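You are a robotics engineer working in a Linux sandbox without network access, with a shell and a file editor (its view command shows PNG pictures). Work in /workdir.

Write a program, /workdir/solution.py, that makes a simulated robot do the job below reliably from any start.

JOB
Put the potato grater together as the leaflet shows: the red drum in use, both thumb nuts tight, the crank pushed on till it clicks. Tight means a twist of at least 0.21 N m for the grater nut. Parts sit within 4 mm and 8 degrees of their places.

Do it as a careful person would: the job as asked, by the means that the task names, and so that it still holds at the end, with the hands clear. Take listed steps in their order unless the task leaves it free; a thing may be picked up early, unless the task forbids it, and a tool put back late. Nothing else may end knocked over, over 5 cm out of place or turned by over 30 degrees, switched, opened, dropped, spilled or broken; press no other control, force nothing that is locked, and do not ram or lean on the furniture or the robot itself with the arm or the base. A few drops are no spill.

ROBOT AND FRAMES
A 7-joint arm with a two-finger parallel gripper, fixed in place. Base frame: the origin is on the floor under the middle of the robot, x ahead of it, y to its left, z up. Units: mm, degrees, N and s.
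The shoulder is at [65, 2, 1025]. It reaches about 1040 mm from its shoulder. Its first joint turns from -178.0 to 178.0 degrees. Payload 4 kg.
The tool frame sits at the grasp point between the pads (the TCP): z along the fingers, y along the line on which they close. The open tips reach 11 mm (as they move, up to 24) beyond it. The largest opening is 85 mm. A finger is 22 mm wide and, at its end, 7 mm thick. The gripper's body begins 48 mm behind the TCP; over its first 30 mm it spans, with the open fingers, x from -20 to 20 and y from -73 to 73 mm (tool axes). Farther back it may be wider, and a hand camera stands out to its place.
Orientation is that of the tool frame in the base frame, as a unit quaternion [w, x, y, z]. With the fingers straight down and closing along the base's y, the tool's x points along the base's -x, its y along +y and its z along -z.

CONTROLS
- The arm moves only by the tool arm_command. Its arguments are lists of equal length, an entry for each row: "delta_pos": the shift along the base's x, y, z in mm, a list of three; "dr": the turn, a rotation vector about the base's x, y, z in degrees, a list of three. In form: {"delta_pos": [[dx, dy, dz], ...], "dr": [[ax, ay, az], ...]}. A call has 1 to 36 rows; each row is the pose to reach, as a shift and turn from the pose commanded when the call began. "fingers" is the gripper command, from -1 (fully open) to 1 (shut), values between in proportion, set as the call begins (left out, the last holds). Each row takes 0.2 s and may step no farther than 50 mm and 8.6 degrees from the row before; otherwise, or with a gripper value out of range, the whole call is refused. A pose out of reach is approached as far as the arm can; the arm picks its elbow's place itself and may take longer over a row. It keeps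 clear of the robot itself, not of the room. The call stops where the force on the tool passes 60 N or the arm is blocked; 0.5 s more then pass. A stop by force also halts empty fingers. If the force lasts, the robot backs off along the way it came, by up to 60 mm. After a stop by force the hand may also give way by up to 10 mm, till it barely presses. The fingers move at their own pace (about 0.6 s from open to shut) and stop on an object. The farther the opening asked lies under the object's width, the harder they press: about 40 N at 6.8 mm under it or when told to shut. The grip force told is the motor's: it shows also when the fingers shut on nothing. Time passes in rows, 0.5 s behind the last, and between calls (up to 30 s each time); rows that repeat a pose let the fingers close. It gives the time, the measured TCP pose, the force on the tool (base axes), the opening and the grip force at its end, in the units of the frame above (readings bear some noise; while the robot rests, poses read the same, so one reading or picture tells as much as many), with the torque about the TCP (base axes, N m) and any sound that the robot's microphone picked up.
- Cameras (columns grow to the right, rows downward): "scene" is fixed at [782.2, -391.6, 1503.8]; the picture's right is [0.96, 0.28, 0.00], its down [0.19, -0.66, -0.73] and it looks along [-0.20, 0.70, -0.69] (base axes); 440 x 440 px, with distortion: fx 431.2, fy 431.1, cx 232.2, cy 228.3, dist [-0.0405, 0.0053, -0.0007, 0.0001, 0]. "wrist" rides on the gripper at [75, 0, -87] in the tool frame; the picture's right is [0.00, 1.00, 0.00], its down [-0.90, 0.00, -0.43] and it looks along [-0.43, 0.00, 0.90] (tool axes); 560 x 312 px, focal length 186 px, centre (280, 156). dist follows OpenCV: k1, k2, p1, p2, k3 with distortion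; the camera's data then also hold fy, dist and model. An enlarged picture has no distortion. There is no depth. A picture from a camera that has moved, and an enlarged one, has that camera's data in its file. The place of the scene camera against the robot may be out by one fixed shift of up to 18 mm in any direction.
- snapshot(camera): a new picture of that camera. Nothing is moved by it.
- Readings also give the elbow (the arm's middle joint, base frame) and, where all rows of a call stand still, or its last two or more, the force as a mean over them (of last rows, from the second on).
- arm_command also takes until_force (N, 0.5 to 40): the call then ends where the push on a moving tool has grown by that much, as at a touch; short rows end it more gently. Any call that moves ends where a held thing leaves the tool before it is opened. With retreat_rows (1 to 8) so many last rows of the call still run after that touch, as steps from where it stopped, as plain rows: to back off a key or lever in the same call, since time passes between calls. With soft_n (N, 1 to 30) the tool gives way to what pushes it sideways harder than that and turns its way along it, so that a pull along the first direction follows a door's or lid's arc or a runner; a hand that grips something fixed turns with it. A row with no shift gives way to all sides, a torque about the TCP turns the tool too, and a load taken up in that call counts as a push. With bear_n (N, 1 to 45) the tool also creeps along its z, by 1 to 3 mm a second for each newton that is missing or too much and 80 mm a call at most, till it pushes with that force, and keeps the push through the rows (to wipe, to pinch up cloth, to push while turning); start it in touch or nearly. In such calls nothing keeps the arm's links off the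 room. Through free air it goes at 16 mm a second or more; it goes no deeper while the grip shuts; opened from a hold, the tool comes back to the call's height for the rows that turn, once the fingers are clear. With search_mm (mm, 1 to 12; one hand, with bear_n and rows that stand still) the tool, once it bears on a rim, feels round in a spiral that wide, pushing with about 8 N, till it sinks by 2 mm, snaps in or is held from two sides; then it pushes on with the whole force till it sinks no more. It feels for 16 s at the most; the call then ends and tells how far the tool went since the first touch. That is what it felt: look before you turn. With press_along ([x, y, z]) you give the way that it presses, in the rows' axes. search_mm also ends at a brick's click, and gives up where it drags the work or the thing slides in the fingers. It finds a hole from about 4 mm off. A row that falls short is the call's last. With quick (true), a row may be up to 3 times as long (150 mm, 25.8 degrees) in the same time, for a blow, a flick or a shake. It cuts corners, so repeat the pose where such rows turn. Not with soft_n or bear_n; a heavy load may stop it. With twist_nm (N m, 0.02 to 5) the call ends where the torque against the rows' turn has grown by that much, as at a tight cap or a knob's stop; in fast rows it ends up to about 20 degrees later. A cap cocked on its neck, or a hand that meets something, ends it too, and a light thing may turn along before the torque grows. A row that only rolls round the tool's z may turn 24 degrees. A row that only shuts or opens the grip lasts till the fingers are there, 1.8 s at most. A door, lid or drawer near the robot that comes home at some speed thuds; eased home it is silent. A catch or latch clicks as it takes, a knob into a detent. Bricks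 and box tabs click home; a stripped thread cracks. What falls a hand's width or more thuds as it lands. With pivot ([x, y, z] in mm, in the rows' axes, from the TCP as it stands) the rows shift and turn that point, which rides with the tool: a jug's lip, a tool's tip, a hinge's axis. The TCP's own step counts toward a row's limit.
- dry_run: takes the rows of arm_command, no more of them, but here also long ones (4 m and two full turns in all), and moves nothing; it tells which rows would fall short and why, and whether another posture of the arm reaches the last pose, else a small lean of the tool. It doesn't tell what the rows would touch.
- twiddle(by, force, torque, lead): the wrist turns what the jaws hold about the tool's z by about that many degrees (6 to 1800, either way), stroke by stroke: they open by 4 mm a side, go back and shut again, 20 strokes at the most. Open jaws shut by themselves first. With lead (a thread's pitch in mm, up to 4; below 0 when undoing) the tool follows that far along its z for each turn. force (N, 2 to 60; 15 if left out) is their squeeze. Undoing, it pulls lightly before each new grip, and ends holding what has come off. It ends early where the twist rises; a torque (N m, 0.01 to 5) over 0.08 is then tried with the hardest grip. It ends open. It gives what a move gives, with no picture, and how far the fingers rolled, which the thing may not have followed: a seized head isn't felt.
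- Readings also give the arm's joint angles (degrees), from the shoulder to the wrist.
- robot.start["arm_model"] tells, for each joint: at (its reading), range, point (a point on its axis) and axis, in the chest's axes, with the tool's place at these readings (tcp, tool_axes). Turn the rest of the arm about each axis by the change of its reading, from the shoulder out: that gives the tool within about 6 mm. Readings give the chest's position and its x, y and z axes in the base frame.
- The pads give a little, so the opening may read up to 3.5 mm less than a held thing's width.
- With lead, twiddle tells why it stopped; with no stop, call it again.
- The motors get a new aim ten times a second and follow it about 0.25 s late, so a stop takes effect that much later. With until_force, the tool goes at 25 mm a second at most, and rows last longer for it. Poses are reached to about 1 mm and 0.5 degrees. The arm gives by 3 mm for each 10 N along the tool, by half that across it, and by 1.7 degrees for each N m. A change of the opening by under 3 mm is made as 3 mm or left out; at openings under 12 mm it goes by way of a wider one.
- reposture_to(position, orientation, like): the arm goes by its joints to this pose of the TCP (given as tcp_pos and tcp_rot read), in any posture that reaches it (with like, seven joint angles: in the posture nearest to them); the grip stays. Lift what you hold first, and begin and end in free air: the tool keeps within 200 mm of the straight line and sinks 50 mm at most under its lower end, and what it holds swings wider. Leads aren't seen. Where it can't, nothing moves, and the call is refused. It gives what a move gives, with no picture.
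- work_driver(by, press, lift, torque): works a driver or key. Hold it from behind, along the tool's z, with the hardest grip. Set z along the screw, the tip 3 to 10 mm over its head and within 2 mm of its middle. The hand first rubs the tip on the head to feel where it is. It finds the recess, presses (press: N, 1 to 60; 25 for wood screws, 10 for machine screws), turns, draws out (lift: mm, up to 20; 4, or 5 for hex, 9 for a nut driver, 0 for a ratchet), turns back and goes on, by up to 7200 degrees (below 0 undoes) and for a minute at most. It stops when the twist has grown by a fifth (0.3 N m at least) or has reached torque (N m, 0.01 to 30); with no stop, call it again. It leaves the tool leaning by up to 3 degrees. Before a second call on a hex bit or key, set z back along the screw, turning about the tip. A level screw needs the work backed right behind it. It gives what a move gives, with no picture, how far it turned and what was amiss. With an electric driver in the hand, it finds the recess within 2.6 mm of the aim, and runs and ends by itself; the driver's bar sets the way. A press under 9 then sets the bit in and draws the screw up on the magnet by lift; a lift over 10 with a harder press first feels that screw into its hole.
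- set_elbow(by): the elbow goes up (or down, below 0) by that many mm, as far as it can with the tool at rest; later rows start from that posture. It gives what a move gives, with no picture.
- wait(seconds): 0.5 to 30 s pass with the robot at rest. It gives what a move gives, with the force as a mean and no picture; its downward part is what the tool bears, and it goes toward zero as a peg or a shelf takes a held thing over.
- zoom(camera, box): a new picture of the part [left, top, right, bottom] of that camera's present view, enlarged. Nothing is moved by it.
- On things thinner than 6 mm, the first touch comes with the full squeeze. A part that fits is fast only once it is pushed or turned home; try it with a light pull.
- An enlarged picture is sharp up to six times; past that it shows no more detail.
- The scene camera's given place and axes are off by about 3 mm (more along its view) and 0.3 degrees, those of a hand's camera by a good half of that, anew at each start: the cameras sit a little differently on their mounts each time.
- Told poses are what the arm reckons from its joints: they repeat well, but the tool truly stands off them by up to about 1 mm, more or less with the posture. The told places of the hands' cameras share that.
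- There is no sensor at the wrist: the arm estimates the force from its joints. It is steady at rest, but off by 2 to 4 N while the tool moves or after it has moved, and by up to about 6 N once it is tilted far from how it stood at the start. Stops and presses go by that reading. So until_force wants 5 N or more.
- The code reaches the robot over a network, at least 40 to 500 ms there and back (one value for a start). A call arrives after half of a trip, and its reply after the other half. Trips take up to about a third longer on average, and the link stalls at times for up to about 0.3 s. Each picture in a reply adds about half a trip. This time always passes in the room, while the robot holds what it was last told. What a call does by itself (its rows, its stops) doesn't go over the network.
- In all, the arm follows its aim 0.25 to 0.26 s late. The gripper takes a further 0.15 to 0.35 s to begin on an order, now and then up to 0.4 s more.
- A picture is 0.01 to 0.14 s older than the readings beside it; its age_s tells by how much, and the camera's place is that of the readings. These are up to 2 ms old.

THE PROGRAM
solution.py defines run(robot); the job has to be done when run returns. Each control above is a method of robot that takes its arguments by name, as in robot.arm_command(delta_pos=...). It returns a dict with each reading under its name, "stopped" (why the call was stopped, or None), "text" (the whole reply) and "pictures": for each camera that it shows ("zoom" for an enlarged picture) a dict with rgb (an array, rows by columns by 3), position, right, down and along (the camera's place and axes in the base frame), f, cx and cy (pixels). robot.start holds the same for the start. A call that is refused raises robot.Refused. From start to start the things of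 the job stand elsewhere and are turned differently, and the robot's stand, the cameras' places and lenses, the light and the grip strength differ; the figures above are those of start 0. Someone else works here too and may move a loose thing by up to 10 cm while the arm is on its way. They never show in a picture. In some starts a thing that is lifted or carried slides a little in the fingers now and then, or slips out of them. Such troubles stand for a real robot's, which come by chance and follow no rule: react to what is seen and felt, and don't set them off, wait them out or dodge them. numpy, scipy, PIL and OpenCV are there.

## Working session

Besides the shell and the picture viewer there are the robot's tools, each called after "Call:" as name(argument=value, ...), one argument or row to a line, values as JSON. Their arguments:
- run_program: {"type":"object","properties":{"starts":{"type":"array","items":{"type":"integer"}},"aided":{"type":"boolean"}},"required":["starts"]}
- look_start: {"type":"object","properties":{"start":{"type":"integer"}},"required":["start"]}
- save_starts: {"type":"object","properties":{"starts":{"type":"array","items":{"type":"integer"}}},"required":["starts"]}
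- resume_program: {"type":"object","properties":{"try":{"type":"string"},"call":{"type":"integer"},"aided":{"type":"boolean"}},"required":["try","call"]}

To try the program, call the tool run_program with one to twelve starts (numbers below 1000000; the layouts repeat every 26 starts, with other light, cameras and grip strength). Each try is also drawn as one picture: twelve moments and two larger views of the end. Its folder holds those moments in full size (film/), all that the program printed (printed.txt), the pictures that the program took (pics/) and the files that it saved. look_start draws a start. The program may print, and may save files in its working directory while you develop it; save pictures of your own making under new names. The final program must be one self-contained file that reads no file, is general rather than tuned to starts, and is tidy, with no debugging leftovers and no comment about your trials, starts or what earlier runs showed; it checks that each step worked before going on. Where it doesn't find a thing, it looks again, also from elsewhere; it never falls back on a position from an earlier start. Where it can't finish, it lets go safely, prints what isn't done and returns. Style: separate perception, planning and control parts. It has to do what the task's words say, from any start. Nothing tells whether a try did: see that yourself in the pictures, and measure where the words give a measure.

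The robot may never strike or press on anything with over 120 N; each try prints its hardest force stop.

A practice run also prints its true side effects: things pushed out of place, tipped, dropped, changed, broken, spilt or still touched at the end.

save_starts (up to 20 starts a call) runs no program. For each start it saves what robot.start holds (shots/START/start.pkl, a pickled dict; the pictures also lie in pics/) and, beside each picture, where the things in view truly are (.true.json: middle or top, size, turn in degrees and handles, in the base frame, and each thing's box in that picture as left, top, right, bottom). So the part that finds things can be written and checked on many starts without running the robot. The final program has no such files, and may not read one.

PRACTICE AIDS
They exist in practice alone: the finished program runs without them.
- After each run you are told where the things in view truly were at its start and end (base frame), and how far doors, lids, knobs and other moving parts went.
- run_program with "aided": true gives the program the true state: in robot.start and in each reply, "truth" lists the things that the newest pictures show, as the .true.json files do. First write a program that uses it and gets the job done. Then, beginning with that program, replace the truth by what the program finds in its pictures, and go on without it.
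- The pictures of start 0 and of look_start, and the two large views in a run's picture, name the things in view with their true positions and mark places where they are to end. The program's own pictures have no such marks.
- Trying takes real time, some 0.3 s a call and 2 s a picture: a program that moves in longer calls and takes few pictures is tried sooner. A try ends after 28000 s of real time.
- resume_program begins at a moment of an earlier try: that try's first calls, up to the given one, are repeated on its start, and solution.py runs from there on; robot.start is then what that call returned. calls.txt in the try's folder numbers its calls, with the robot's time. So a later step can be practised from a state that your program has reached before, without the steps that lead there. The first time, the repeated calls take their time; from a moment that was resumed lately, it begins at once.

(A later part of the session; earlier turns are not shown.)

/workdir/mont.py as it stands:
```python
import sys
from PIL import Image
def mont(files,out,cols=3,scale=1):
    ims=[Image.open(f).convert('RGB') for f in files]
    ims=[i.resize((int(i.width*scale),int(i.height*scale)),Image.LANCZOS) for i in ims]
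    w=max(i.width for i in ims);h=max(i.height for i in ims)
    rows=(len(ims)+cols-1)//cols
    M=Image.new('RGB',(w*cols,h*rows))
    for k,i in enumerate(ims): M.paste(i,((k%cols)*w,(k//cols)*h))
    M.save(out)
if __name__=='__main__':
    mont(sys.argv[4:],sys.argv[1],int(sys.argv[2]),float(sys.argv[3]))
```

Call:
run_program(
  starts=[0,6,7,8,11,12,10],
  aided=true,
)

```text
start 0: the program ran to its end; ended at 2421 s after 1968 calls; force stops 0; side effects: grater spare1 on the floor; picture: runs/018_start0/film.png
truly, at the start (base frame, mm): grater base middle [550.0, 334.0, 807.0], turned 133.0 degrees; side plate middle [252.0, 435.0, 794.0], turned -44.0 degrees; bearing block middle [645.0, -62.0, 749.0], turned -32.0 degrees; fine drum middle [309.0, 578.0, 818.0], turned -134.0 degrees; side plate middle [295.0, 393.0, 794.0], turned -44.0 degrees; bearing block middle [872.0, 113.0, 762.0], turned -81.0 degrees; medium drum middle [402.0, 483.0, 818.0], turned -90.0 degrees; catch dish middle [217.0, 514.0, 765.0], turned 36.0 degrees; coarse drum middle [631.0, 76.0, 778.0], turned -145.0 degrees; feed chute middle [820.0, 209.0, 774.0], turned 35.0 degrees; potato pusher middle [508.0, 531.0, 783.0], turned -35.0 degrees; drum brush middle [349.0, 521.0, 810.0], turned -44.0 degrees; grater nut middle [727.0, 51.0, 759.0], turned -36.0 degrees; grater nut middle [945.0, 129.0, 759.0], turned 123.0 degrees; grater crank middle [714.0, 135.0, 761.0], turned 35.0 degrees
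truly, at the end (base frame, mm): grater base middle [560.0, 326.0, 807.0], turned 132.0 degrees; side plate middle [501.0, 390.0, 798.0], turned 132.0 degrees; fine drum middle [253.0, 509.0, 778.0], turned 142.0 degrees; side plate middle [564.0, 320.0, 798.0], turned 132.0 degrees; bearing block middle [564.0, 320.0, 843.0], turned -48.0 degrees; catch dish middle [533.0, 356.0, 769.0], turned -48.0 degrees; coarse drum middle [526.0, 363.0, 825.0], turned 42.0 degrees; feed chute middle [533.0, 356.0, 881.0], turned -48.0 degrees; potato pusher middle [533.0, 356.0, 897.0], turned -48.0 degrees; drum brush middle [621.0, 257.0, 815.0], turned -59.0 degrees; grater nut middle [582.0, 399.0, 871.0], turned 41.0 degrees; grater nut middle [484.0, 312.0, 871.0], turned -20.0 degrees; grater crank middle [470.0, 425.0, 799.0], turned 39.0 degrees
solution.py:828: RuntimeWarning: overflow encountered in multiply
  maps.append((2 * cv2.distanceTransform(free, cv2.DIST_L2, 3)).clip(0, 255).astype(np.uint8))
Stopped, as the blue drum is not to be seen. Not fitted: blue drum, yellow drum.

start 6: the program ran to its end; ended at 1444 s after 679 calls; force stops 0; side effects: none; picture: runs/018_start6/film.png
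truly, at the start (base frame, mm): grater base middle [513.0, 202.0, 807.0], turned 126.0 degrees; side plate middle [241.0, 326.0, 794.0], turned -52.0 degrees; bearing block middle [643.0, -158.0, 762.0], turned -102.0 degrees; fine drum middle [413.0, 276.0, 789.0], turned -135.0 degrees; side plate middle [278.0, 279.0, 794.0], turned -52.0 degrees; bearing block middle [702.0, -133.0, 762.0], turned 161.0 degrees; medium drum middle [383.0, 412.0, 811.0], turned 163.0 degrees; catch dish middle [170.0, 376.0, 765.0], turned 102.0 degrees; coarse drum middle [602.0, -60.0, 778.0], turned -138.0 degrees; feed chute middle [773.0, 96.0, 774.0], turned 42.0 degrees; potato pusher middle [351.0, 496.0, 788.0], turned 168.0 degrees; drum brush middle [344.0, 397.0, 813.0], turned -54.0 degrees; grater nut middle [714.0, -78.0, 759.0], turned -167.0 degrees; grater nut middle [900.0, 38.0, 759.0], turned 34.0 degrees; grater crank middle [677.0, 10.0, 761.0], turned 42.0 degrees; parts board middle [716.0, 3.0, 747.0], turned -48.0 degrees
truly, at the end (base frame, mm): grater base middle [513.0, 202.0, 807.0], turned 126.0 degrees; side plate middle [518.0, 194.0, 799.0], turned 126.0 degrees; fine drum middle [594.0, 177.0, 824.0], turned 145.0 degrees; side plate middle [461.0, 271.0, 798.0], turned 126.0 degrees; bearing block middle [461.0, 272.0, 843.0], turned -54.0 degrees; medium drum middle [513.0, 117.0, 824.0], turned 51.0 degrees; catch dish middle [490.0, 234.0, 769.0], turned 127.0 degrees; coarse drum middle [484.0, 240.0, 825.0], turned 36.0 degrees; feed chute middle [490.0, 235.0, 881.0], turned 126.0 degrees; potato pusher middle [490.0, 235.0, 897.0], turned 127.0 degrees; drum brush middle [567.0, 128.0, 815.0], turned -71.0 degrees; grater nut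 middle [542.0, 273.0, 871.0], turned -145.0 degrees; grater nut middle [436.0, 195.0, 871.0], turned 63.0 degrees; grater crank middle [435.0, 307.0, 799.0], turned 23.0 degrees; potato grater leaflet middle [716.0, 458.0, 873.0], turned -49.0 degrees; socket board middle [309.0, 418.0, 757.0], turned -52.0 degrees
The grater is put together. The red drum may have shifted.

start 7: the program ran to its end; ended at 1288 s after 621 calls; force stops 0; side effects: none; picture: runs/018_start7/film.png
truly, at the start (base frame, mm): grater base middle [523.0, 283.0, 807.0], turned -27.0 degrees; side plate middle [250.0, 394.0, 794.0], turned -37.0 degrees; bearing block middle [687.0, -149.0, 752.0], turned 87.0 degrees; fine drum middle [332.0, 621.0, 820.0], turned -37.0 degrees; side plate middle [299.0, 358.0, 794.0], turned -37.0 degrees; bearing block middle [720.0, -28.0, 762.0], turned 96.0 degrees; medium drum middle [412.0, 466.0, 818.0], turned 82.0 degrees; catch dish middle [171.0, 407.0, 765.0], turned 165.0 degrees; coarse drum middle [607.0, -1.0, 778.0], turned -135.0 degrees; feed chute middle [771.0, 163.0, 774.0], turned 45.0 degrees; potato pusher middle [249.0, 551.0, 788.0], turned -37.0 degrees; drum brush middle [336.0, 493.0, 810.0], turned -37.0 degrees; grater nut middle [826.0, 49.0, 759.0], turned -51.0 degrees; grater nut middle [894.0, 52.0, 749.0], turned -19.0 degrees; grater crank middle [679.0, 72.0, 761.0], turned 45.0 degrees; socket board middle [292.0, 500.0, 757.0], turned -37.0 degrees
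truly, at the end (base frame, mm): grater base middle [523.0, 283.0, 807.0], turned -27.0 degrees; side plate middle [517.0, 286.0, 798.0], turned 153.0 degrees; bearing block middle [601.0, 243.0, 843.0], turned -27.0 degrees; fine drum middle [440.0, 269.0, 824.0], turned 113.0 degrees; side plate middle [601.0, 244.0, 798.0], turned 153.0 degrees; bearing block middle [516.0, 286.0, 843.0], turned 153.0 degrees; medium drum middle [485.0, 358.0, 824.0], turned -83.0 degrees; catch dish middle [558.0, 264.0, 769.0], turned -27.0 degrees; coarse drum middle [567.0, 260.0, 825.0], turned -117.0 degrees; feed chute middle [559.0, 264.0, 881.0], turned 153.0 degrees; potato pusher middle [559.0, 265.0, 897.0], turned -27.0 degrees; drum brush middle [441.0, 325.0, 815.0], turned 143.0 degrees; grater nut middle [529.0, 206.0, 871.0], turned -39.0 degrees; grater nut middle [588.0, 324.0, 871.0], turned -114.0 degrees; grater crank middle [641.0, 223.0, 799.0], turned -118.0 degrees; potato grater leaflet middle [796.0, 471.0, 873.0], turned -52.0 degrees
The grater is put together.

start 8: the program ran to its end; ended at 1416 s after 666 calls; force stops 0; side effects: none; picture: runs/018_start8/film.png
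truly, at the start (base frame, mm): grater base middle [529.0, 313.0, 807.0], turned -81.0 degrees; side plate middle [215.0, 389.0, 794.0], turned -50.0 degrees; bearing block middle [735.0, -119.0, 752.0], turned 50.0 degrees; fine drum middle [229.0, 643.0, 771.0], turned -118.0 degrees; side plate middle [253.0, 343.0, 794.0], turned -50.0 degrees; bearing block middle [733.0, 46.0, 762.0], turned 37.0 degrees; medium drum middle [368.0, 516.0, 818.0], turned 137.0 degrees; catch dish middle [150.0, 435.0, 765.0], turned 167.0 degrees; coarse drum middle [601.0, -4.0, 778.0], turned -132.0 degrees; feed chute middle [754.0, 190.0, 774.0], turned -127.0 degrees; potato pusher middle [249.0, 542.0, 788.0], turned -50.0 degrees; drum brush middle [320.0, 465.0, 810.0], turned -50.0 degrees; grater nut middle [822.0, 65.0, 759.0], turned -132.0 degrees; grater nut middle [870.0, 118.0, 759.0], turned -42.0 degrees; grater crank middle [669.0, 73.0, 761.0], turned 48.0 degrees; parts board middle [708.0, 70.0, 747.0], turned -42.0 degrees
truly, at the end (base frame, mm): grater base middle [529.0, 313.0, 807.0], turned -81.0 degrees; side plate middle [528.0, 319.0, 798.0], turned -81.0 degrees; bearing block middle [542.0, 227.0, 843.0], turned 99.0 degrees; fine drum middle [470.0, 372.0, 824.0], turned 73.0 degrees; side plate middle [542.0, 227.0, 798.0], turned -81.0 degrees; bearing block middle [528.0, 320.0, 843.0], turned 99.0 degrees; medium drum middle [569.0, 388.0, 824.0], turned 152.0 degrees; catch dish middle [536.0, 273.0, 769.0], turned 97.0 degrees; coarse drum middle [537.0, 264.0, 825.0], turned -171.0 degrees; feed chute middle [536.0, 273.0, 881.0], turned -81.0 degrees; potato pusher middle [536.0, 273.0, 897.0], turned -81.0 degrees; drum brush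 middle [516.0, 404.0, 815.0], turned -50.0 degrees; grater nut middle [601.0, 283.0, 871.0], turned 118.0 degrees; grater nut middle [470.0, 263.0, 871.0], turned -76.0 degrees; grater crank middle [549.0, 182.0, 799.0], turned -172.0 degrees; potato grater leaflet middle [735.0, 534.0, 873.0], turned -54.0 degrees
The grater is put together.

start 11: the program ran to its end; ended at 1690 s after 823 calls; force stops 0; side effects: none; picture: runs/018_start11/film.png
truly, at the start (base frame, mm): grater base middle [456.0, -214.0, 807.0], turned -36.0 degrees; side plate middle [354.0, 57.0, 794.0], turned -84.0 degrees; bearing block middle [343.0, -603.0, 762.0], turned 135.0 degrees; fine drum middle [576.0, 150.0, 820.0], turned -86.0 degrees; side plate middle [359.0, -2.0, 794.0], turned -84.0 degrees; bearing block middle [386.0, -649.0, 749.0], turned 83.0 degrees; medium drum middle [552.0, 93.0, 801.0], turned -169.0 degrees; catch dish middle [379.0, 148.0, 765.0], turned -86.0 degrees; coarse drum middle [329.0, -465.0, 778.0], turned 179.0 degrees; feed chute middle [560.0, -469.0, 774.0], turned -1.0 degrees; potato pusher middle [497.0, 142.0, 788.0], turned -67.0 degrees; drum brush middle [484.0, 60.0, 810.0], turned -84.0 degrees; grater nut middle [468.0, -613.0, 759.0], turned -22.0 degrees; grater nut middle [608.0, -630.0, 753.0], turned -175.0 degrees; grater crank middle [431.0, -466.0, 761.0], turned -1.0 degrees; parts board middle [455.0, -497.0, 747.0], turned -91.0 degrees
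truly, at the end (base frame, mm): grater base middle [455.0, -213.0, 807.0], turned -36.0 degrees; side plate middle [526.0, -265.0, 798.0], turned -36.0 degrees; bearing block middle [525.0, -264.0, 843.0], turned 143.0 degrees; fine drum middle [371.0, -214.0, 824.0], turned -177.0 degrees; side plate middle [450.0, -209.0, 798.0], turned 144.0 degrees; bearing block middle [450.0, -208.0, 843.0], turned -36.0 degrees; medium drum middle [430.0, -133.0, 824.0], turned -43.0 degrees; catch dish middle [488.0, -238.0, 769.0], turned 144.0 degrees; coarse drum middle [495.0, -242.0, 825.0], turned -127.0 degrees; feed chute middle [488.0, -236.0, 881.0], turned 144.0 degrees; potato pusher middle [488.0, -237.0, 897.0], turned -36.0 degrees; drum brush middle [381.0, -159.0, 815.0], turned 140.0 degrees; grater nut middle [449.0, -290.0, 871.0], turned 29.0 degrees; grater nut middle [526.0, -183.0, 871.0], turned -150.0 degrees; grater crank middle [562.0, -292.0, 799.0], turned -129.0 degrees; socket board middle [460.0, 98.0, 757.0], turned -84.0 degrees
The grater is put together. The red drum may have shifted. The block may have shifted.

start 12: the program ran to its end; ended at 1537 s after 774 calls; force stops 0; side effects: none; picture: runs/018_start12/film.png
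truly, at the start (base frame, mm): grater base middle [515.0, 180.0, 807.0], turned -158.0 degrees; side plate middle [218.0, 312.0, 794.0], turned -50.0 degrees; bearing block middle [645.0, -195.0, 749.0], turned 57.0 degrees; fine drum middle [201.0, 490.0, 777.0], turned 74.0 degrees; side plate middle [257.0, 266.0, 794.0], turned -50.0 degrees; bearing block middle [774.0, -148.0, 749.0], turned 10.0 degrees; medium drum middle [341.0, 474.0, 778.0], turned 59.0 degrees; catch dish middle [184.0, 402.0, 765.0], turned -156.0 degrees; coarse drum middle [609.0, -67.0, 778.0], turned -133.0 degrees; feed chute middle [766.0, 103.0, 774.0], turned 47.0 degrees; potato pusher middle [348.0, 305.0, 788.0], turned 25.0 degrees; drum brush middle [324.0, 388.0, 810.0], turned -50.0 degrees; grater nut middle [845.0, -16.0, 759.0], turned 147.0 degrees; grater nut middle [877.0, 32.0, 759.0], turned 7.0 degrees; grater crank middle [678.0, 9.0, 761.0], turned 47.0 degrees
truly, at the end (base frame, mm): grater base middle [515.0, 180.0, 807.0], turned -158.0 degrees; side plate middle [521.0, 183.0, 798.0], turned -158.0 degrees; bearing block middle [434.0, 147.0, 843.0], turned 23.0 degrees; fine drum middle [559.0, 253.0, 824.0], turned -153.0 degrees; side plate middle [435.0, 147.0, 798.0], turned -157.0 degrees; bearing block middle [522.0, 183.0, 843.0], turned 23.0 degrees; medium drum middle [597.0, 160.0, 824.0], turned 32.0 degrees; catch dish middle [478.0, 165.0, 769.0], turned -158.0 degrees; coarse drum middle [468.0, 160.0, 825.0], turned 113.0 degrees; feed chute middle [478.0, 165.0, 881.0], turned 23.0 degrees; potato pusher middle [478.0, 165.0, 897.0], turned -158.0 degrees; drum brush middle [600.0, 215.0, 815.0], turned -155.0 degrees; grater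 nut middle [453.0, 226.0, 871.0], turned 32.0 degrees; grater nut middle [503.0, 104.0, 871.0], turned -58.0 degrees; grater crank middle [390.0, 131.0, 799.0], turned 113.0 degrees; potato grater leaflet middle [829.0, 361.0, 873.0], turned -42.0 degrees
The grater is put together.

start 10: the program ran to its end; ended at 1255 s after 628 calls; force stops 0; side effects: none; picture: runs/018_start10/film.png
truly, at the start (base frame, mm): grater base middle [441.0, -164.0, 807.0], turned -24.0 degrees; side plate middle [345.0, 110.0, 794.0], turned -90.0 degrees; bearing block middle [344.0, -561.0, 762.0], turned -86.0 degrees; fine drum middle [575.0, 180.0, 820.0], turned -90.0 degrees; side plate middle [345.0, 50.0, 794.0], turned -90.0 degrees; bearing block middle [429.0, -508.0, 762.0], turned -161.0 degrees; medium drum middle [377.0, 211.0, 818.0], turned 131.0 degrees; catch dish middle [441.0, 14.0, 764.0], turned 90.0 degrees; coarse drum middle [325.0, -444.0, 778.0], turned -176.0 degrees; feed chute middle [556.0, -429.0, 774.0], turned 4.0 degrees; potato pusher middle [542.0, 28.0, 788.0], turned 24.0 degrees; drum brush middle [475.0, 100.0, 810.0], turned -90.0 degrees; grater nut middle [483.0, -582.0, 759.0], turned 100.0 degrees; grater nut middle [534.0, -591.0, 751.0], turned -118.0 degrees; grater crank middle [427.0, -436.0, 761.0], turned 4.0 degrees; parts board middle [453.0, -466.0, 747.0], turned -86.0 degrees
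truly, at the end (base frame, mm): grater base middle [441.0, -164.0, 807.0], turned -24.0 degrees; side plate middle [435.0, -161.0, 798.0], turned 156.0 degrees; bearing block middle [521.0, -199.0, 843.0], turned -24.0 degrees; fine drum middle [359.0, -182.0, 824.0], turned 136.0 degrees; side plate middle [521.0, -200.0, 798.0], turned 156.0 degrees; bearing block middle [434.0, -162.0, 843.0], turned 156.0 degrees; medium drum middle [399.0, -90.0, 824.0], turned 41.0 degrees; catch dish middle [477.0, -182.0, 769.0], turned -23.0 degrees; coarse drum middle [487.0, -185.0, 825.0], turned -114.0 degrees; feed chute middle [477.0, -180.0, 881.0], turned 156.0 degrees; potato pusher middle [477.0, -179.0, 897.0], turned 157.0 degrees; drum brush middle [358.0, -127.0, 815.0], turned 135.0 degrees; grater nut middle [451.0, -240.0, 871.0], turned 38.0 degrees; grater nut middle [505.0, -120.0, 871.0], turned 122.0 degrees; grater crank middle [564.0, -218.0, 799.0], turned 66.0 degrees; parts board middle [453.0, -466.0, 747.0], turned -86.0 degrees
The grater is put together.
```

```bash
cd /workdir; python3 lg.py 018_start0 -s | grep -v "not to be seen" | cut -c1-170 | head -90
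```

```text
== runs/018_start0/log.txt
80 PLAN plate (plate 0.0 open 74 w 56 tcp [0. 0. 56.]) lean 0 0)
93 SETBACK the plate has slid in the fingers
95 PLAN plate (plate 0.0 open 55.9 w 55.9 tcp [-0.2 -0.3 62.2]) lean False 1)
113 TRUTH 1 worst 0.8 baseoff [-0.7 -0.5 1.3] 
119 PLAN plate (plate 0.0 open 74 w 56 tcp [0. 0. 56.]) lean 0 0)
149 TRUTH 2 worst 0.8 baseoff [-0.7 -0.5 1.3] 
155 PLAN dish (dish 1.1 open 32.7 w 14.7 tcp [29.8 44.8 37.5]) lean 0 0)
183 TRUTH 3 worst 0.8 baseoff [-0.7 -0.5 1.3] 
189 PLAN red drum (red drum 1.3 open 72 w 54 tcp [-10.1 0.  78.7]) lean 15 15)
220 TRUTH 4 worst 2.0 baseoff [-0.7 -0.5 1.3] red drum[1.8 0.7 -0.5]t0
228 PLAN block (spot 15.4 open 30 w 18 tcp [0.  -5.7 33.9]) lean 30 30)
228 PLAN block (spot 13.9 open 36 w 18 tcp [0.  -9.2 31.9]) lean 30 30)
251 PLAN block (block 3.6 open 42 w 24 tcp [4.  0.  41.2]) lean 0 0)
281 TRUTH 5 worst 2.0 baseoff [-0.7 -0.5 1.3] red drum[1.8 0.7 -0.5]t0
287 PLAN block (spot 23.8 open 42 w 24 tcp [-22.2 0.  16. ]) lean 0 0)
287 PLAN block (spot 23.5 open 42 w 24 tcp [-22.2 0.  16. ]) lean 0 0)
310 PLAN block (spot 24.8 open 42 w 24 tcp [22.2 0.  16. ]) lean 0 0)
310 PLAN block (spot 23.9 open 43 w 25 tcp [-23.1 0.  12.5]) lean 0 0)
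334 PLAN block (block 15.4 open 42 w 24 tcp [16.  0.  35.8]) lean 60 30)
334 PLAN block (block 15.4 open 42 w 24 tcp [16.  0.  35.8]) lean 60 30)
364 TRUTH 6 worst 2.0 baseoff [-0.7 -0.5 1.3] red drum[1.8 0.7 -0.5]t0
372 PLAN chute (chute 2.0 open 66 w 48 tcp [-3.2 0.  48.1]) lean 15 15)
398 TRUTH 7 worst 2.0 baseoff [-0.7 -0.5 1.3] red drum[1.8 0.7 -0.5]t0
404 PLAN nut (nut 0.4 open 45.7 w 27.7 tcp [-0.  0.  29.4]) lean 0 0)
436 TRUTH 8 worst 2.0 baseoff [-0.7 -0.5 1.3] red drum[1.8 0.7 -0.5]t0
442 PLAN nut (spot 16.0 open 45.7 w 27.7 tcp [-12.  0.  29.1]) lean 43 45)
442 PLAN nut (spot 16.0 open 45.7 w 27.7 tcp [-12.  0.  29.1]) lean 43 45)
467 PLAN nut (nut 0.4 open 45.7 w 27.7 tcp [-0.  0.  29.4]) lean 1 0)
501 TRUTH 9 worst 2.0 baseoff [-0.7 -0.5 1.3] red drum[1.8 0.7 -0.5]t0
508 PLAN crank None
508 INTHEWAY [blue drum]
515 PLAN blue drum (socket 0.8 open 72.4 w 54.4 tcp [-2.4 0.  95. ]) lean 15 15)
540 PLAN crank (crank 5.6 open 40 w 22 tcp [52.  17.3 39. ]) lean 0 0)
544 SETBACK the crank has been moved
559 PLAN crank (crank 5.5 open 40 w 22 tcp [52.  17.3 39. ]) lean 0 0)
589 SETBACK the crank does not go in
594 SETBACK the crank has slid in the fingers
596 PLAN crank (crank 1.1 open 22.1 w 22.1 tcp [52.  17.6 33.5]) lean False 6)
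599 SETBACK the base is not where it was
634 PLAN crank (spot 0.0 open 22.1 w 22.1 tcp [51.9 21.2 35.5]) lean False 5)
649 PLAN crank (crank 5.2 open 40 w 22 tcp [52.  17.3 39. ]) lean 0 0)
678 TRUTH 10 worst 1.8 baseoff [-1.3 -1. 2.2] 
685 PLAN pusher (pusher 0.6 open 47.7 w 29.7 tcp [-3.3 -1.9 83.3]) lean 8 15)
712 TRUTH 11 worst 1.8 baseoff [-1.3 -1. 2.2] 
718 PLAN brush (brush 0.0 open 40 w 22 tcp [0.  0.  120.3]) lean 0 0)
745 TRUTH 12 worst 1.8 baseoff [-1.3 -1. 2.2] 
752 PLAN blue drum (blue drum 0.8 open 72.4 w 54.4 tcp [-2.4 0.  95. ]) lean 15 15)
761 SETBACK the blue drum slipped out
774 PLAN blue drum (blue drum 9.9 open 72 w 54 tcp [-7.4 0.  83.4]) lean 48 45)
784 SETBACK stopped in row 7: the held thing left the tool; the commanded pose is now the measured one
1968 real 3150 cpu 259
```

```bash
cd /workdir && for s in 6 7 8 10 11 12; do python3 lg.py 018_start$s -s | grep -E "==|SETBACK|DOUBT|HOOK|INTHE|TRUTH 14" | cut -c1-200; done; grep FINAL runs/018_start6/log.txt runs/018_start11/log.txt -A1 | grep -E "red drum|block" | cut -c1-150
```

```text
== runs/018_start6/log.txt
115 INTHEWAY [yellow drum]
538 INTHEWAY [blue drum]
555 SETBACK arm_command was refused: row 1 steps farther than a row can; nothing moved
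673 TRUTH 14 worst 5.3 baseoff [0.3 -0.6 0.4] plate[-2.9 0.7 0.5]t3 red drum[-2.7 0.8 -0.5]t0 block[-5.1 1.1 -0.5]t3 crank[-2.7 0.4 -0.5]t0
677 DOUBT [red drum]
678 TRUTH 14 worst 5.3 baseoff [0.2 -0.8 0.5] plate[-2.9 0.7 0.5]t3 red drum[-2.7 0.8 -0.5]t0 block[-5.1 1.1 -0.5]t3 crank[-2.7 0.6 -0.5]t0
== runs/018_start7/log.txt
614 TRUTH 14 worst 1.4 baseoff [-1.3 -0.5 1.2] 
619 DOUBT []
620 TRUTH 14 worst 1.5 baseoff [-1.3 -0.7 1. ] 
== runs/018_start8/log.txt
659 TRUTH 14 worst 1.5 baseoff [0.1 0.1 0.7] 
664 DOUBT []
665 TRUTH 14 worst 1.5 baseoff [0.2 -0.3 0.9] 
== runs/018_start10/log.txt
621 TRUTH 14 worst 1.8 baseoff [-0.8 0.2 1. ] 
626 DOUBT []
627 TRUTH 14 worst 1.9 baseoff [-0.8 0.1 1. ] 
== runs/018_start11/log.txt
381 SETBACK the fingers did not close on the nut
447 SETBACK the nut has slid in the fingers
453 SETBACK the nut has slid in the fingers
537 SETBACK the crank does not go in
558 SETBACK the crank does not go in
579 SETBACK the crank does not go in
583 SETBACK the crank has slid in the fingers
649 INTHEWAY [blue drum]
816 TRUTH 14 worst 1.3 baseoff [1.2 0. 1.3] 
821 DOUBT [red drum block]
822 TRUTH 14 worst 2.6 baseoff [-0.2 0.3 1. ] crank[-0.5 -2.5 -0.5]t0
== runs/018_start12/log.txt
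323 SETBACK the block has slid in the fingers
663 SETBACK the blue drum does not go in
675 SETBACK the blue drum does not go in
686 SETBACK the blue drum does not go in
768 TRUTH 14 worst 2.9 baseoff [1.2 0.3 0.8] crank[0.7 -2.8 -0.5]t0
772 DOUBT []
773 TRUTH 14 worst 2.8 baseoff [1. 0. 0.9] crank[0.7 -2.7 -0.5]t0
runs/018_start6/log.txt:[677 1441s] FINAL red drum q0.49 e0.56 c0.36 s2.1
runs/018_start6/log.txt-[677 1441s] MISFIT red drum [-0.1  1.4  0.3]
runs/018_start6/log.txt:[677 1441s] FINAL block q0.62 e0.66 c0.54 s7.3
runs/018_start6/log.txt-[677 1441s] MISFIT block [-0.1  0.3  0.3]
runs/018_start6/log.txt:[677 1441s] FINAL block q0.75 e0.81 c0.64 s8.0
runs/018_start6/log.txt-[677 1441s] MISFIT block [-0.2  0.6  0.7]
runs/018_start11/log.txt:[821 1686s] FINAL red drum q0.48 e0.53 c0.38 s2.3
runs/018_start11/log.txt-[821 1686s] MISFIT red drum [-0.5  0.9  1. ]
runs/018_start11/log.txt:[821 1686s] FINAL block q0.51 e0.72 c0.11 s5.1
runs/018_start11/log.txt-[821 1686s] MISFIT block [-0.7  0.6  0.3]
runs/018_start11/log.txt:[821 1686s] FINAL block q0.41 e0.62 c0.04 s3.4
runs/018_start11/log.txt-[821 1686s] MISFIT block [-0.1  0.4  1.4]
```

```bash
cd /workdir && python3 lg.py 018_start6 550 580 -a | cut -c1-200; python3 lg.py 018_start11 515 600 -a -b | cut -c1-200
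```

```text
== runs/018_start6/log.txt
550  . 1 {fingers: 1.0} [393.3 415.2 812.0] F [1.8 -2.5 -0.7] w 53.9 
551  . 5 {until_force: 10} [393.3 415.0 826.0] F [1.7 -2.8 -2.8] w 53.9 
552  . 4 [393.6 414.8 850.0] F [2.0 -2.8 -2.4] w 53.9 
553 held blue drum q0.64 e0.72 c0.49 s2.6 moved [0. -0.1 0. ] [0. 0.1 -0. ] err[-0.5 0.2 -1.7] t-0
554  . 18 [393.7 414.2 1079.7] F [1.0 -3.7 -3.3] w 53.9 out of reach approached as far as the arm can: row 8 (row 8: joint 6 at its end (1 is at the shoulder); short by 6.0 mm and 1.0 degrees)
555 SETBACK arm_command was refused: row 1 steps farther than a row can; nothing moved
556  . 2 [393.5 414.5 1079.0] F [1.0 -3.1 -2.2] w 53.9 
557  . 4 [393.0 414.0 1083.0] F [-0.6 -2.5 -0.5] w 53.9 out of reach approached as far as the arm can: row 1 (row 1: joint 6 at its end (1 is at the shoulder); short by 5.0 mm and 0.0 degrees)
558  . 21 [589.7 -50.4 804.4] F [-0.3 -0.4 -2.4] w 53.9 
559 held blue drum q0.69 e0.75 c0.56 s2.6 moved [0.4 -0. -0.4] [0. -0. -0.] err[-0.5 -0.4 -1.4] t-0
560 sight parts board q0.44 e0.87 c0.96 s0.5 moved [0.2 0.2 -0. ] [0. -0. 0.1] [-279.8 -46.3 -0.6] z[-0.0 0.0 1.0]
561  . 4 [589.4 -51.3 792.8] F [0.1 -2.2 -2.0] w 53.9 
562 held blue drum q0.63 e0.72 c0.45 s2.6 moved [0.5 -0.1 -0.7] [0. -0. -0.] err[-0.4 -0.3 -2.1] t-0
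563 sight parts board q0.44 e0.85 c0.97 s0.5 moved [0.1 0.1 -0. ] [0. -0. 0.] [-279.8 -46.2 -0.6] z[-0.0 0.0 1.0]
564  . 4 [591.3 -50.6 791.8] F [0.9 -0.9 -0.9] w 53.9 
565  . 6 {until_force: 7} [590.4 -51.0 788.0] F [-0.3 -1.7 -1.3] w 53.9 stopped in row 6: touch
565 INSERT cradle short 2.0
566  . 1 {fingers: -0.49} [589.4 -50.5 788.0] F [1.4 -2.7 1.1] w 63.9 
567  . 6 [574.4 -34.4 827.4] F [0.1 -1.1 -2.1] w 63.9 
568  . 25 [390.9 364.5 894.0] F [-1.6 -1.2 0.6] w 63.9 
569  . 1 {fingers: -1.0} [390.9 364.2 894.0] F [-1.8 -1.4 0.1] w 84.9 
572  . 14 [377.7 445.2 895.2] F [0.2 -2.1 -0.7] w 84.9 
575 search brush 2 q0.76 e0.79 c0.71 s3.4 ([349.4 398.7 810.9]) 0 [256.3 14.8 10.2] z[-0.0 -0.0 1.0])
575 square brush 0.0 err[-0.6 0.7 0.9] t0
575 PLAN brush (brush 0.0 open 40 w 22 tcp [0.  0.  120.3]) lean 0 0)
576  . 1 {fingers: 0.06} [378.1 444.9 894.8] F [2.8 -2.9 0.2] w 40.3 
577  . 19 [349.3 398.1 915.6] F [0.3 -2.5 -0.6] w 40.3 
578 grip brush q0.68 e0.56 c0.89 s2.0 moved [0.4 0.2 0.1] [-0. -0.1 0. ] [256. 14.3 10.3] z[0.0 0.0 1.0]
578 grip brush q0.73 e0.73 c0.74 s3.5 moved [0.1 0.1 0.1] [0. 0. 6.7] [256.1 14.6 10.3] z[-0.0 0.0 1.0]
579  . 12 {until_force: 9} [349.9 399.7 871.4] F [-0.1 -1.6 0.9] w 40.3 
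580  . 1 {fingers: 1.0} [350.0 399.7 871.5] F [0.1 -1.6 1.0] w 21.7 
== runs/018_start11/log.txt
515  . 1 {fingers: 1.0} [432.4 -453.1 779.6] F [0.4 0.3 0.2] w 5.5 
516  . 5 {until_force: 10} [432.8 -453.5 792.9] F [-0.2 -0.1 -2.6] w 5.5 
517  . 4 [432.1 -453.5 817.7] F [-0.5 0.8 -1.7] w 5.5 
518 held crank SLID q0.76 e0.69 c0.89 s3.2 moved [-0.4 0.4 8.2] [-0.1 14.2 0.1] err[0.4 0.3 7. ] t0
518 PLAN crank (crank 2.8 open 5.5 w 5.5 tcp [32.6 24.7 17. ]) lean False 29)
519  . 17 [598.1 -269.0 841.6] F [0.6 1.5 -0.7] w 5.5 
520 held crank q0.74 e0.68 c0.85 s3.6 moved [-0.2 0.4 -0.2] [-0.1 -0.1 0.1] err[0.3 0.5 6.9] t-1
521 sight base q0.70 e0.84 c0.64 s1.7 moved [0.6 -0. -0.4] [0. 0. 0.1] [0.5 0.3 -0.4] z[0.0 -0.0 1.0]
522  . 4 [593.0 -266.0 842.4] F [0.0 0.8 -1.8] w 5.5 
523 held crank q0.78 e0.73 c0.88 s3.1 moved [-0.2 0.1 -0.2] [-0. -0.1 0. ] err[0.6 0. 7.2] t0
524 sight base q0.67 e0.83 c0.57 s1.6 moved [0.7 -0.2 -0.3] [0. 0. 0.1] [0.6 0.3 -0.3] z[0.0 -0.0 1.0]
525  . 4 [593.5 -265.3 841.3] F [-0.2 0.9 -1.5] w 5.5 
526  . 11 {until_force: 7} [575.3 -251.6 841.7] F [0.7 0.0 0.1] w 5.5 
526 INSERT crank short -3.0
527  . 3 [572.9 -251.1 841.7] F [0.4 0.8 0.1] w 5.5 
528  . 2 [572.3 -250.1 841.7] F [0.3 0.2 -0.1] w 5.5 
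529  . 2 [571.3 -249.2 841.5] F [1.6 -1.1 -0.4] w 5.5 
530  . 2 [570.2 -249.3 842.5] F [3.4 -1.7 -1.7] w 5.5 
531  . 3 [569.7 -247.9 841.9] F [3.9 -3.0 -1.7] w 5.5 
532  . 3 [568.6 -247.2 841.8] F [6.4 -5.0 -2.1] w 5.5 
533  . 3 [567.9 -246.6 842.7] F [9.1 -7.0 -1.6] w 5.5 
534  . 3 [567.4 -246.2 843.4] F [12.9 -8.4 -0.4] w 5.5 
535  . 4 [566.6 -245.6 844.0] F [19.2 -12.3 0.4] w 5.5 
536  . 4 [565.4 -244.8 843.9] F [23.1 -15.4 3.3] w 5.9 
537  . 8 [582.1 -256.5 837.8] F [-0.2 3.2 3.5] w 5.5 
537 SETBACK the crank does not go in
538  . 2 [582.0 -256.6 837.8] F [-0.1 2.9 3.3] w 5.5 
539  . 4 [581.4 -258.3 861.0] F [-0.3 -1.4 -0.2] w 5.5 
540  . 6 [597.8 -268.9 842.5] F [-0.1 0.4 0.2] w 5.5 
541 held crank q0.75 e0.69 c0.88 s3.6 moved [-0.2 0.4 -0.1] [-0.1 -0.1 0.1] err[0.4 0.1 7.2] t-0
542 sight base q0.63 e0.69 c0.63 s1.8 moved [-0.3 0.3 0.1] [0. -0. 0.] [-0.4 0.1 0.1] z[-0.0 -0.0 1.0]
543  . 4 [592.7 -265.6 841.7] F [0.6 -0.5 -0.7] w 5.5 
544 held crank q0.77 e0.70 c0.89 s3.6 moved [-0. 0.4 -0. ] [-0.1 -0.1 0. ] err[0.4 1.1 7.2] t-1
545 sight base q0.61 e0.74 c0.52 s1.7 moved [-0.3 0.5 0. ] [0. -0. 0.1] [-0.5 0.2 0. ] z[0.0 -0.0 1.0]
546  . 4 [592.3 -264.8 842.9] F [0.6 -0.5 -0.6] w 5.5 
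547  . 11 {until_force: 7} [573.6 -251.9 842.1] F [0.4 -0.3 -0.8] w 5.5 
547 INSERT crank short -2.8
548  . 3 [572.5 -249.3 841.7] F [0.3 0.0 -1.6] w 5.5 
549  . 3 [570.9 -249.2 842.2] F [0.8 0.5 -1.1] w 5.5 
550  . 2 [569.9 -248.3 842.1] F [0.9 0.1 -1.6] w 5.5 
551  . 2 [568.6 -247.6 843.3] F [1.5 -0.3 -1.1] w 5.5 
552  . 3 [567.7 -247.0 842.2] F [1.7 -0.8 1.0] w 5.5 
553  . 3 [565.6 -245.8 842.7] F [1.8 -0.4 1.5] w 5.5 
554  . 2 [565.2 -245.4 842.6] F [2.8 -1.6 2.8] w 5.5 
555  . 3 [564.3 -244.4 842.5] F [4.5 -3.6 1.7] w 5.5 
556  . 3 [563.6 -243.9 842.4] F [5.5 -4.6 2.6] w 5.5 
557  . 3 [563.0 -242.7 842.2] F [9.0 -5.6 1.0] w 5.5 
558  . 8 [590.4 -263.0 840.9] F [-0.6 0.3 0.3] w 5.5 
558 SETBACK the crank does not go in
559  . 2 [590.3 -262.8 840.5] F [-0.7 0.3 0.0] w 5.5 
560  . 4 [590.6 -263.2 866.2] F [-1.9 0.9 -1.2] w 5.5 
561  . 4 [598.3 -269.1 843.1] F [-0.3 0.3 -0.6] w 5.5 
562 held crank q0.68 e0.60 c0.82 s3.2 moved [0.4 -0.1 1.1] [0.1 -0.4 -0. ] err[0.9 1. 6.6] t-0
563 sight base q0.63 e0.73 c0.54 s1.8 moved [-0.1 0.5 -0.1] [0. 0. 0.1] [-0.4 0.4 -0.1] z[0.0 -0.0 1.0]
564  . 4 [591.8 -265.0 842.3] F [0.8 0.6 0.4] w 5.5 
565 held crank q0.76 e0.71 c0.86 s3.1 moved [-0. 0.2 -0.1] [-0. 0. 0.1] err[0.2 -0.1 6.6] t0
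566 sight base q0.60 e0.67 c0.58 s1.8 moved [-0.4 0.3 0.2] [-0. -0. 0.1] [-0.5 0. 0.2] z[-0.0 -0.0 1.0]
567  . 4 [591.9 -265.0 842.2] F [0.8 0.7 0.4] w 5.5 
568  . 10 {until_force: 7} [574.4 -252.0 842.2] F [0.7 -0.2 0.5] w 5.5 
568 INSERT crank short -2.3
569  . 3 [572.6 -250.3 842.9] F [0.6 0.3 0.2] w 5.5 
570  . 2 [570.4 -249.5 842.2] F [0.4 0.9 1.3] w 5.5 
571  . 2 [570.0 -249.1 842.0] F [0.1 1.0 0.1] w 5.5 
572  . 2 [568.4 -247.9 842.2] F [-0.6 0.3 -0.9] w 5.5 
573  . 2 [567.4 -246.7 842.3] F [-0.5 0.4 -1.2] w 5.5 
574  . 2 [566.1 -246.7 842.5] F [0.2 0.6 -1.2] w 5.5 
575  . 3 [565.4 -245.1 842.5] F [1.8 -2.8 -0.5] w 5.5 
576  . 2 [564.4 -244.6 842.7] F [2.8 -2.5 -1.1] w 5.5 
577  . 3 [563.8 -244.1 842.5] F [4.3 -3.6 -0.2] w 5.5 
578  . 3 [562.8 -243.4 842.8] F [6.4 -5.6 -0.6] w 5.5 
579  . 8 [590.0 -264.2 841.5] F [-0.1 0.5 0.6] w 5.5 
579 SETBACK the crank does not go in
580  . 2 [590.1 -264.1 841.6] F [-0.1 0.6 0.5] w 5.5 
581  . 4 [589.9 -264.4 866.1] F [-1.2 0.2 -0.4] w 5.5 
581 PLAN crank (spot 0.3 open 5.5 w 5.5 tcp [32.6 24.7 16.9]) lean False 14)
582  . 22 [592.9 -57.7 789.7] F [0.1 -0.5 1.1] w 5.5 
583 held crank SLID q0.77 e0.75 c0.80 s3.2 moved [3.9 -0.2 8.4] [0. 14.4 -0. ] err[3.6 0.5 13.7] t0
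583 SETBACK the crank has slid in the fingers
584  . 2 [592.8 -57.6 789.4] F [0.2 -0.4 1.2] w 5.5 
585  . 4 [593.2 -57.3 814.5] F [-0.1 -0.4 -0.6] w 5.5 
585 PLAN crank (spot 1.1 open 5.5 w 5.5 tcp [39.1 31.5 17.2]) lean False 29)
586  . 16 [581.5 -52.0 795.9] F [-0.9 1.5 -0.4] w 5.5 
587 held crank q0.77 e0.78 c0.73 s3.2 moved [-0. 0.4 -0.2] [-0.1 0.2 0.1] err[4.1 -0.1 13.1] t-0
588  . 4 [581.7 -51.5 790.3] F [-0.7 1.1 0.4] w 5.5 
589 held crank q0.75 e0.75 c0.74 s3.4 moved [-0.1 0.6 -0.2] [-0.2 0. 0.1] err[3.2 0.4 13. ] t-0
590  . 4 [581.8 -51.5 789.3] F [-0.2 1.0 0.5] w 5.5 
591  . 6 {until_force: 7} [582.0 -51.4 782.9] F [-0.1 0.5 0.7] w 5.5 stopped in row 6: touch
591 INSERT spot short -0.8
592  . 1 {fingers: 0.62} [582.0 -51.4 782.9] F [0.1 0.6 0.3] w 16.0 
593  . 6 [592.3 -32.7 822.4] F [-0.5 0.0 -2.3] w 16.0 
594  . 8 [639.1 -46.7 832.1] F [-0.2 1.3 0.4] w 16.0 
595  . 1 {fingers: -1.0} [639.1 -46.7 832.0] F [-0.2 1.3 0.3] w 85.0 
598  . 14 [588.2 -73.3 863.4] F [0.5 0.8 -0.5] w 85.0 
600 square crank 0.0 err[0.1 0.4 0.9] t0
600 PLAN crank (crank 3.7 open 23.3 w 5.3 tcp [26.  22.4 17.4]) lean 0 30)
```

```bash
cd /workdir && grep STEP runs/018_start6/log.txt | sed -n '10,11p'; python3 lg.py 018_start6 485 515 -a -b | cut -c1-180; python3 lg.py 018_start0 540 612 -a -b | cut -c1-180; python3 mont.py tmp/m.png 3 0.7 runs/018_start11/o518_held_crank.jpg runs/018_start11/o523_held_crank.jpg runs/018_start11/o583_held_crank.jpg runs/018_start0/o5[6-9]*_held_crank.jpg
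```

```text
[461 1074s] STEP crank
[497 1132s] STEP pusher
== runs/018_start6/log.txt
485  . 11 {until_force: 7} [388.8 282.9 843.9] F [0.7 -0.1 -0.2] w 22.0 
485 INSERT crank short -3.7
486  . 2 [388.7 281.5 843.2] F [0.1 0.7 0.4] w 22.0 
487  . 2 [389.8 281.0 843.8] F [-1.1 0.7 -2.3] w 22.0 
488  . 3 [390.3 279.9 843.3] F [-1.7 1.1 0.5] w 22.0 heard: snap
489  . 6 [385.2 286.2 843.5] F [2.0 -1.9 -1.1] w 22.0 
490  . 1 {fingers: 0.26} [385.3 286.1 843.6] F [1.7 -1.9 -1.2] w 31.3 
491  . 6 [385.2 286.5 889.0] F [-1.1 -2.1 -1.1] w 31.3 
492  . 3 [397.5 353.1 907.3] F [-0.6 -2.0 -0.6] w 31.3 
493  . 1 {fingers: -1.0} [397.6 353.0 907.3] F [0.0 -2.0 -0.9] w 85.2 
495  . 10 [453.2 364.1 907.3] F [-2.9 -1.3 -1.0] w 85.2 
496 MISFIT crank [-1.8 0.3 0.2]
497 TRUTH 10 worst 5.7 baseoff [0.3 -0.6 0.4] plate[-2.9 0.7 0.5]t3 red drum[-2.7 0.8 -0.5]t0 block[-5.7 0.3 -0.5]t3 crank[-2.7 0.4 -0.5]t0
497 STEP pusher
498  . 10 [351.1 500.7 901.6] F [-0.4 -2.1 -0.9] w 85.2 
501  . 26 [352.8 491.5 900.1] F [2.0 -2.0 -0.6] w 85.2 
504 square pusher 0.7 err[-0.6 0.6 0.2] t1
504 review yellow drum q0.47 e0.39 c0.61 s6.1
504 review brush q0.59 e0.66 c0.78 s1.4
504 PLAN pusher (pusher 0.0 open 47.7 w 29.7 tcp [0.  0.  83.8]) lean 1 0)
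505  . 1 {fingers: -0.12} [353.2 491.2 900.0] F [-0.1 -2.9 -1.3] w 48.4 
506  . 24 [350.9 495.6 879.9] F [1.9 -1.7 -0.2] w 48.4 
507 grip pusher q0.85 e0.81 c0.93 s7.0 moved [-0.2 -0.6 0.3] [-1.2 0.1 -0.1] [333.8 -43.3 10.4] z[0.0 -0.01 1.0]
507 grip pusher q0.83 e0.75 c0.96 s10.4 moved [-0.1 -0.1 0.1] [-0.1 -0. -0. ] [334.6 -44.2 10.2] z[-0.01 0.0 1.0]
508  . 11 {until_force: 9} [349.7 495.6 834.2] F [-0.4 -2.5 -0.7] w 48.4 
509  . 1 {fingers: 1.0} [350.0 495.3 834.4] F [0.2 -2.1 -0.1] w 30.1 
510  . 5 {until_force: 10} [350.0 496.1 848.4] F [1.0 -2.5 -2.6] w 30.1 
511  . 4 [350.6 496.3 872.2] F [1.7 -3.4 -2.4] w 30.1 
512 held pusher q0.74 e0.64 c0.92 s5.5 moved [-0.7 -0.1 0.1] [0. -0.8 -0. ] err[-0.7 -0.5 -0. ] t0
513  . 20 [488.6 232.9 1006.7] F [-0.1 -3.2 -1.0] w 30.1 
514 held pusher q0.73 e0.65 c0.89 s5.6 moved [0.3 -0.1 0.3] [0. 0.3 0. ] err[0.4 -0.3 0.7] t-0
515 sight base q0.67 e0.76 c0.52 s6.3 moved [0. 0.2 -0.1] [0. 0. -0.] [0.2 -0.1 -0.1] z[-0.0 0.0 1.0]
== runs/018_start0/log.txt
540 square crank 0.0 err[-0.8 0.1 1.2] t0
540 PLAN crank (crank 5.6 open 40 w 22 tcp [52.  17.3 39. ]) lean 0 0)
541  . 1 {fingers: 0.06} [702.5 190.8 844.3] F [-1.4 0.7 1.1] w 40.8 
542  . 23 [740.2 141.7 823.9] F [0.0 -1.3 0.8] w 40.8 
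544 grip crank q0.24 e0.03 c0.61 s4.6 moved [0. -0. -0.] [-0. 0. -0.] [-224.7 36. 20.9] z[-0.99 0.14 -0.0]
544 SETBACK the crank has been moved
545  . 2 [740.2 141.8 824.0] F [0.1 -0.1 1.2] w 40.8 
546  . 4 [740.5 142.2 849.5] F [-0.1 -0.5 -1.1] w 40.8 
547  . 2 [716.1 130.3 872.6] F [-0.3 0.4 -0.3] w 40.8 
548  . 1 {fingers: -1.0} [715.7 130.4 873.4] F [-1.3 -1.0 0.0] w 85.2 
551  . 22 [702.4 191.2 844.1] F [0.2 -0.6 1.7] w 85.2 
553 search crank 2 q0.24 e0.08 c0.53 s4.0 ([717.  115.4 772.6]) 78 [-295.6 46.9 7.6] z[0.97 -0.15 0.2])
554  . 3 [703.7 112.2 843.2] F [0.0 0.6 0.5] w 85.2 
557  . 14 [714.5 55.1 874.6] F [-0.1 -1.2 -0.6] w 85.2 
559 square crank 0.0 err[-0.5 -0. 1.4] t0
559 PLAN crank (crank 5.5 open 40 w 22 tcp [52.  17.3 39. ]) lean 0 0)
560  . 1 {fingers: 0.06} [714.6 55.2 874.6] F [-0.2 -1.3 -0.5] w 39.6 
561  . 10 [735.0 60.7 823.8] F [-0.1 0.8 1.4] w 39.6 
562 grip crank q0.85 e0.85 c0.85 s4.7 moved [0.3 -0. -0.1] [0.2 0.4 -0.2] [-279.4 91.7 21.3] z[-0.98 0.19 -0.01]
562 grip crank q0.86 e0.86 c0.87 s8.1 moved [0.1 -0. -0. ] [-0. 0. -0.1] [-279.2 91.9 21.1] z[-0.98 0.19 0.0]
563  . 12 {until_force: 9} [736.0 59.6 779.7] F [0.5 0.8 1.2] w 39.6 
564  . 1 {fingers: 1.0} [736.1 59.6 780.1] F [0.2 0.7 1.4] w 22.1 
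565  . 5 {until_force: 10} [736.5 59.5 793.9] F [0.2 -0.4 -1.6] w 22.1 
566  . 4 [736.1 60.0 817.9] F [0.8 0.1 0.2] w 22.1 
567 held crank q0.69 e0.63 c0.82 s2.0 moved [-0.1 -0. -0.3] [-0. -0.2 0.1] err[-0.1 0.4 -1.1] t0
568  . 19 [616.1 288.0 969.5] F [0.3 -1.1 -1.0] w 22.1 
569  . 19 [396.3 423.0 843.2] F [-0.8 -1.5 0.4] w 22.1 
571 held crank SLID q0.67 e0.67 c0.78 s1.8 moved [0.6 -0. -2.3] [0. -4.4 0. ] err[0.1 -1.5 -3.6] t4
572 sight base q0.51 e0.67 c0.54 s1.3 moved [0. -0.5 0.2] [0. 0. 0.] [-0.4 0.3 0.2] z[-0.0 -0.0 1.0]
573  . 5 [401.9 416.7 842.4] F [-0.8 -0.3 0.1] w 22.1 
574 held crank q0.72 e0.67 c0.85 s1.9 moved [0.1 -0. 0.5] [0. 0.1 0. ] err[0.2 -1. -3.1] t4
575 sight base q0.46 e0.65 c0.59 s1.1 moved [-0.2 -0. -0. ] [-0. 0. 0.1] [0.1 0.2 -0. ] z[0.0 -0.0 1.0]
576  . 4 [401.4 416.5 842.9] F [-0.2 -1.8 -0.2] w 22.1 
577  . 11 {until_force: 7} [411.7 405.6 843.6] F [-1.9 1.9 -0.1] w 22.1 stopped in row 11: touch
578  . 3 {bear_n: 10 search_mm: 3 press_along: [0.68 -0.73 -0.0]} [414.8 403.9 840.4] F [-5.8 4.9 -0.2] w 22.1 the tool went since the first touch: [2.6 -1.5 -2.9]
578 INSERT crank short 1.3
579  . 5 [415.1 402.6 842.2] F [-8.6 9.9 -0.4] w 22.1 
580  . 5 [415.6 399.9 843.3] F [-13.1 14.4 -1.4] w 22.8 
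581  . 4 [417.9 397.7 842.9] F [-15.9 15.2 -0.9] w 24.0 
582  . 4 [419.7 396.7 843.3] F [-18.4 15.9 0.3] w 24.7 
583  . 3 [421.3 394.3 843.1] F [-20.0 15.1 0.4] w 25.7 
584  . 3 [423.7 390.7 841.6] F [-19.1 14.2 -0.3] w 26.9 
585  . 3 [424.0 390.6 841.8] F [-19.5 12.6 -0.9] w 26.9 
586  . 2 [425.6 391.0 842.4] F [-17.5 13.5 -2.9] w 26.4 
587  . 2 [426.8 390.3 842.2] F [-18.3 15.2 -2.2] w 26.4 
588  . 3 [433.8 385.1 842.9] F [-9.7 12.3 -2.7] w 25.9 
589  . 9 [411.2 411.2 845.6] F [-0.6 -1.1 0.9] w 21.6 
589 SETBACK the crank does not go in
590  . 2 [411.2 411.3 845.8] F [-0.6 -1.1 0.9] w 21.6 
591  . 4 [410.8 411.0 870.6] F [-0.3 -0.7 -0.6] w 21.6 
592  . 4 [397.1 421.4 843.0] F [-1.1 -0.6 -0.2] w 21.6 
593 held crank SLID q0.56 e0.44 c0.79 s2.8 moved [6.6 -0. 3. ] [-0. 10.2 0. ] err[-0.5 -0.5 -4. ] t-12
594 sight base q0.20 e0.20 c0.48 s0.9 moved [-0.1 -0.1 -0. ] [-0. 0. 0.] [-0. 0.1 -0. ] z[0.0 -0.0 1.0]
594 SETBACK the crank has slid in the fingers
595  . 2 [397.0 421.1 842.9] F [-0.9 -0.7 0.1] w 21.6 
596  . 4 [397.5 421.1 867.9] F [-0.1 0.1 -1.5] w 21.6 
596 PLAN crank (crank 1.1 open 22.1 w 22.1 tcp [52.  17.6 33.5]) lean False 6)
597  . 3 [399.3 419.2 844.4] F [-0.3 0.9 0.6] w 21.6 
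598 held crank SLID q0.57 e0.48 c0.74 s2.7 moved [-1.9 -0.1 3.7] [0. -0.9 -0. ] err[-2.2 -0.8 -0.2] t-11
599 sight base q0.26 e0.17 c0.47 s1.8 moved [-0. -0.1 0. ] [-0. 0. 0.] [-0. 0.1 0. ] z[0.0 -0.0 1.0]
599 SETBACK the base is not where it was
600  . 2 [399.4 419.1 844.5] F [-0.1 0.9 0.7] w 21.6 
601  . 4 [400.1 419.5 869.6] F [0.0 -0.1 0.3] w 21.6 
602  . 19 [561.2 234.6 1025.0] F [-0.4 0.7 1.3] w 21.6 
603  . 19 [609.9 -103.7 1089.6] F [0.0 -0.6 0.5] w 21.6 
609  . 6 [612.2 90.8 1090.1] F [-1.3 -0.7 1.0] w 21.6 
```

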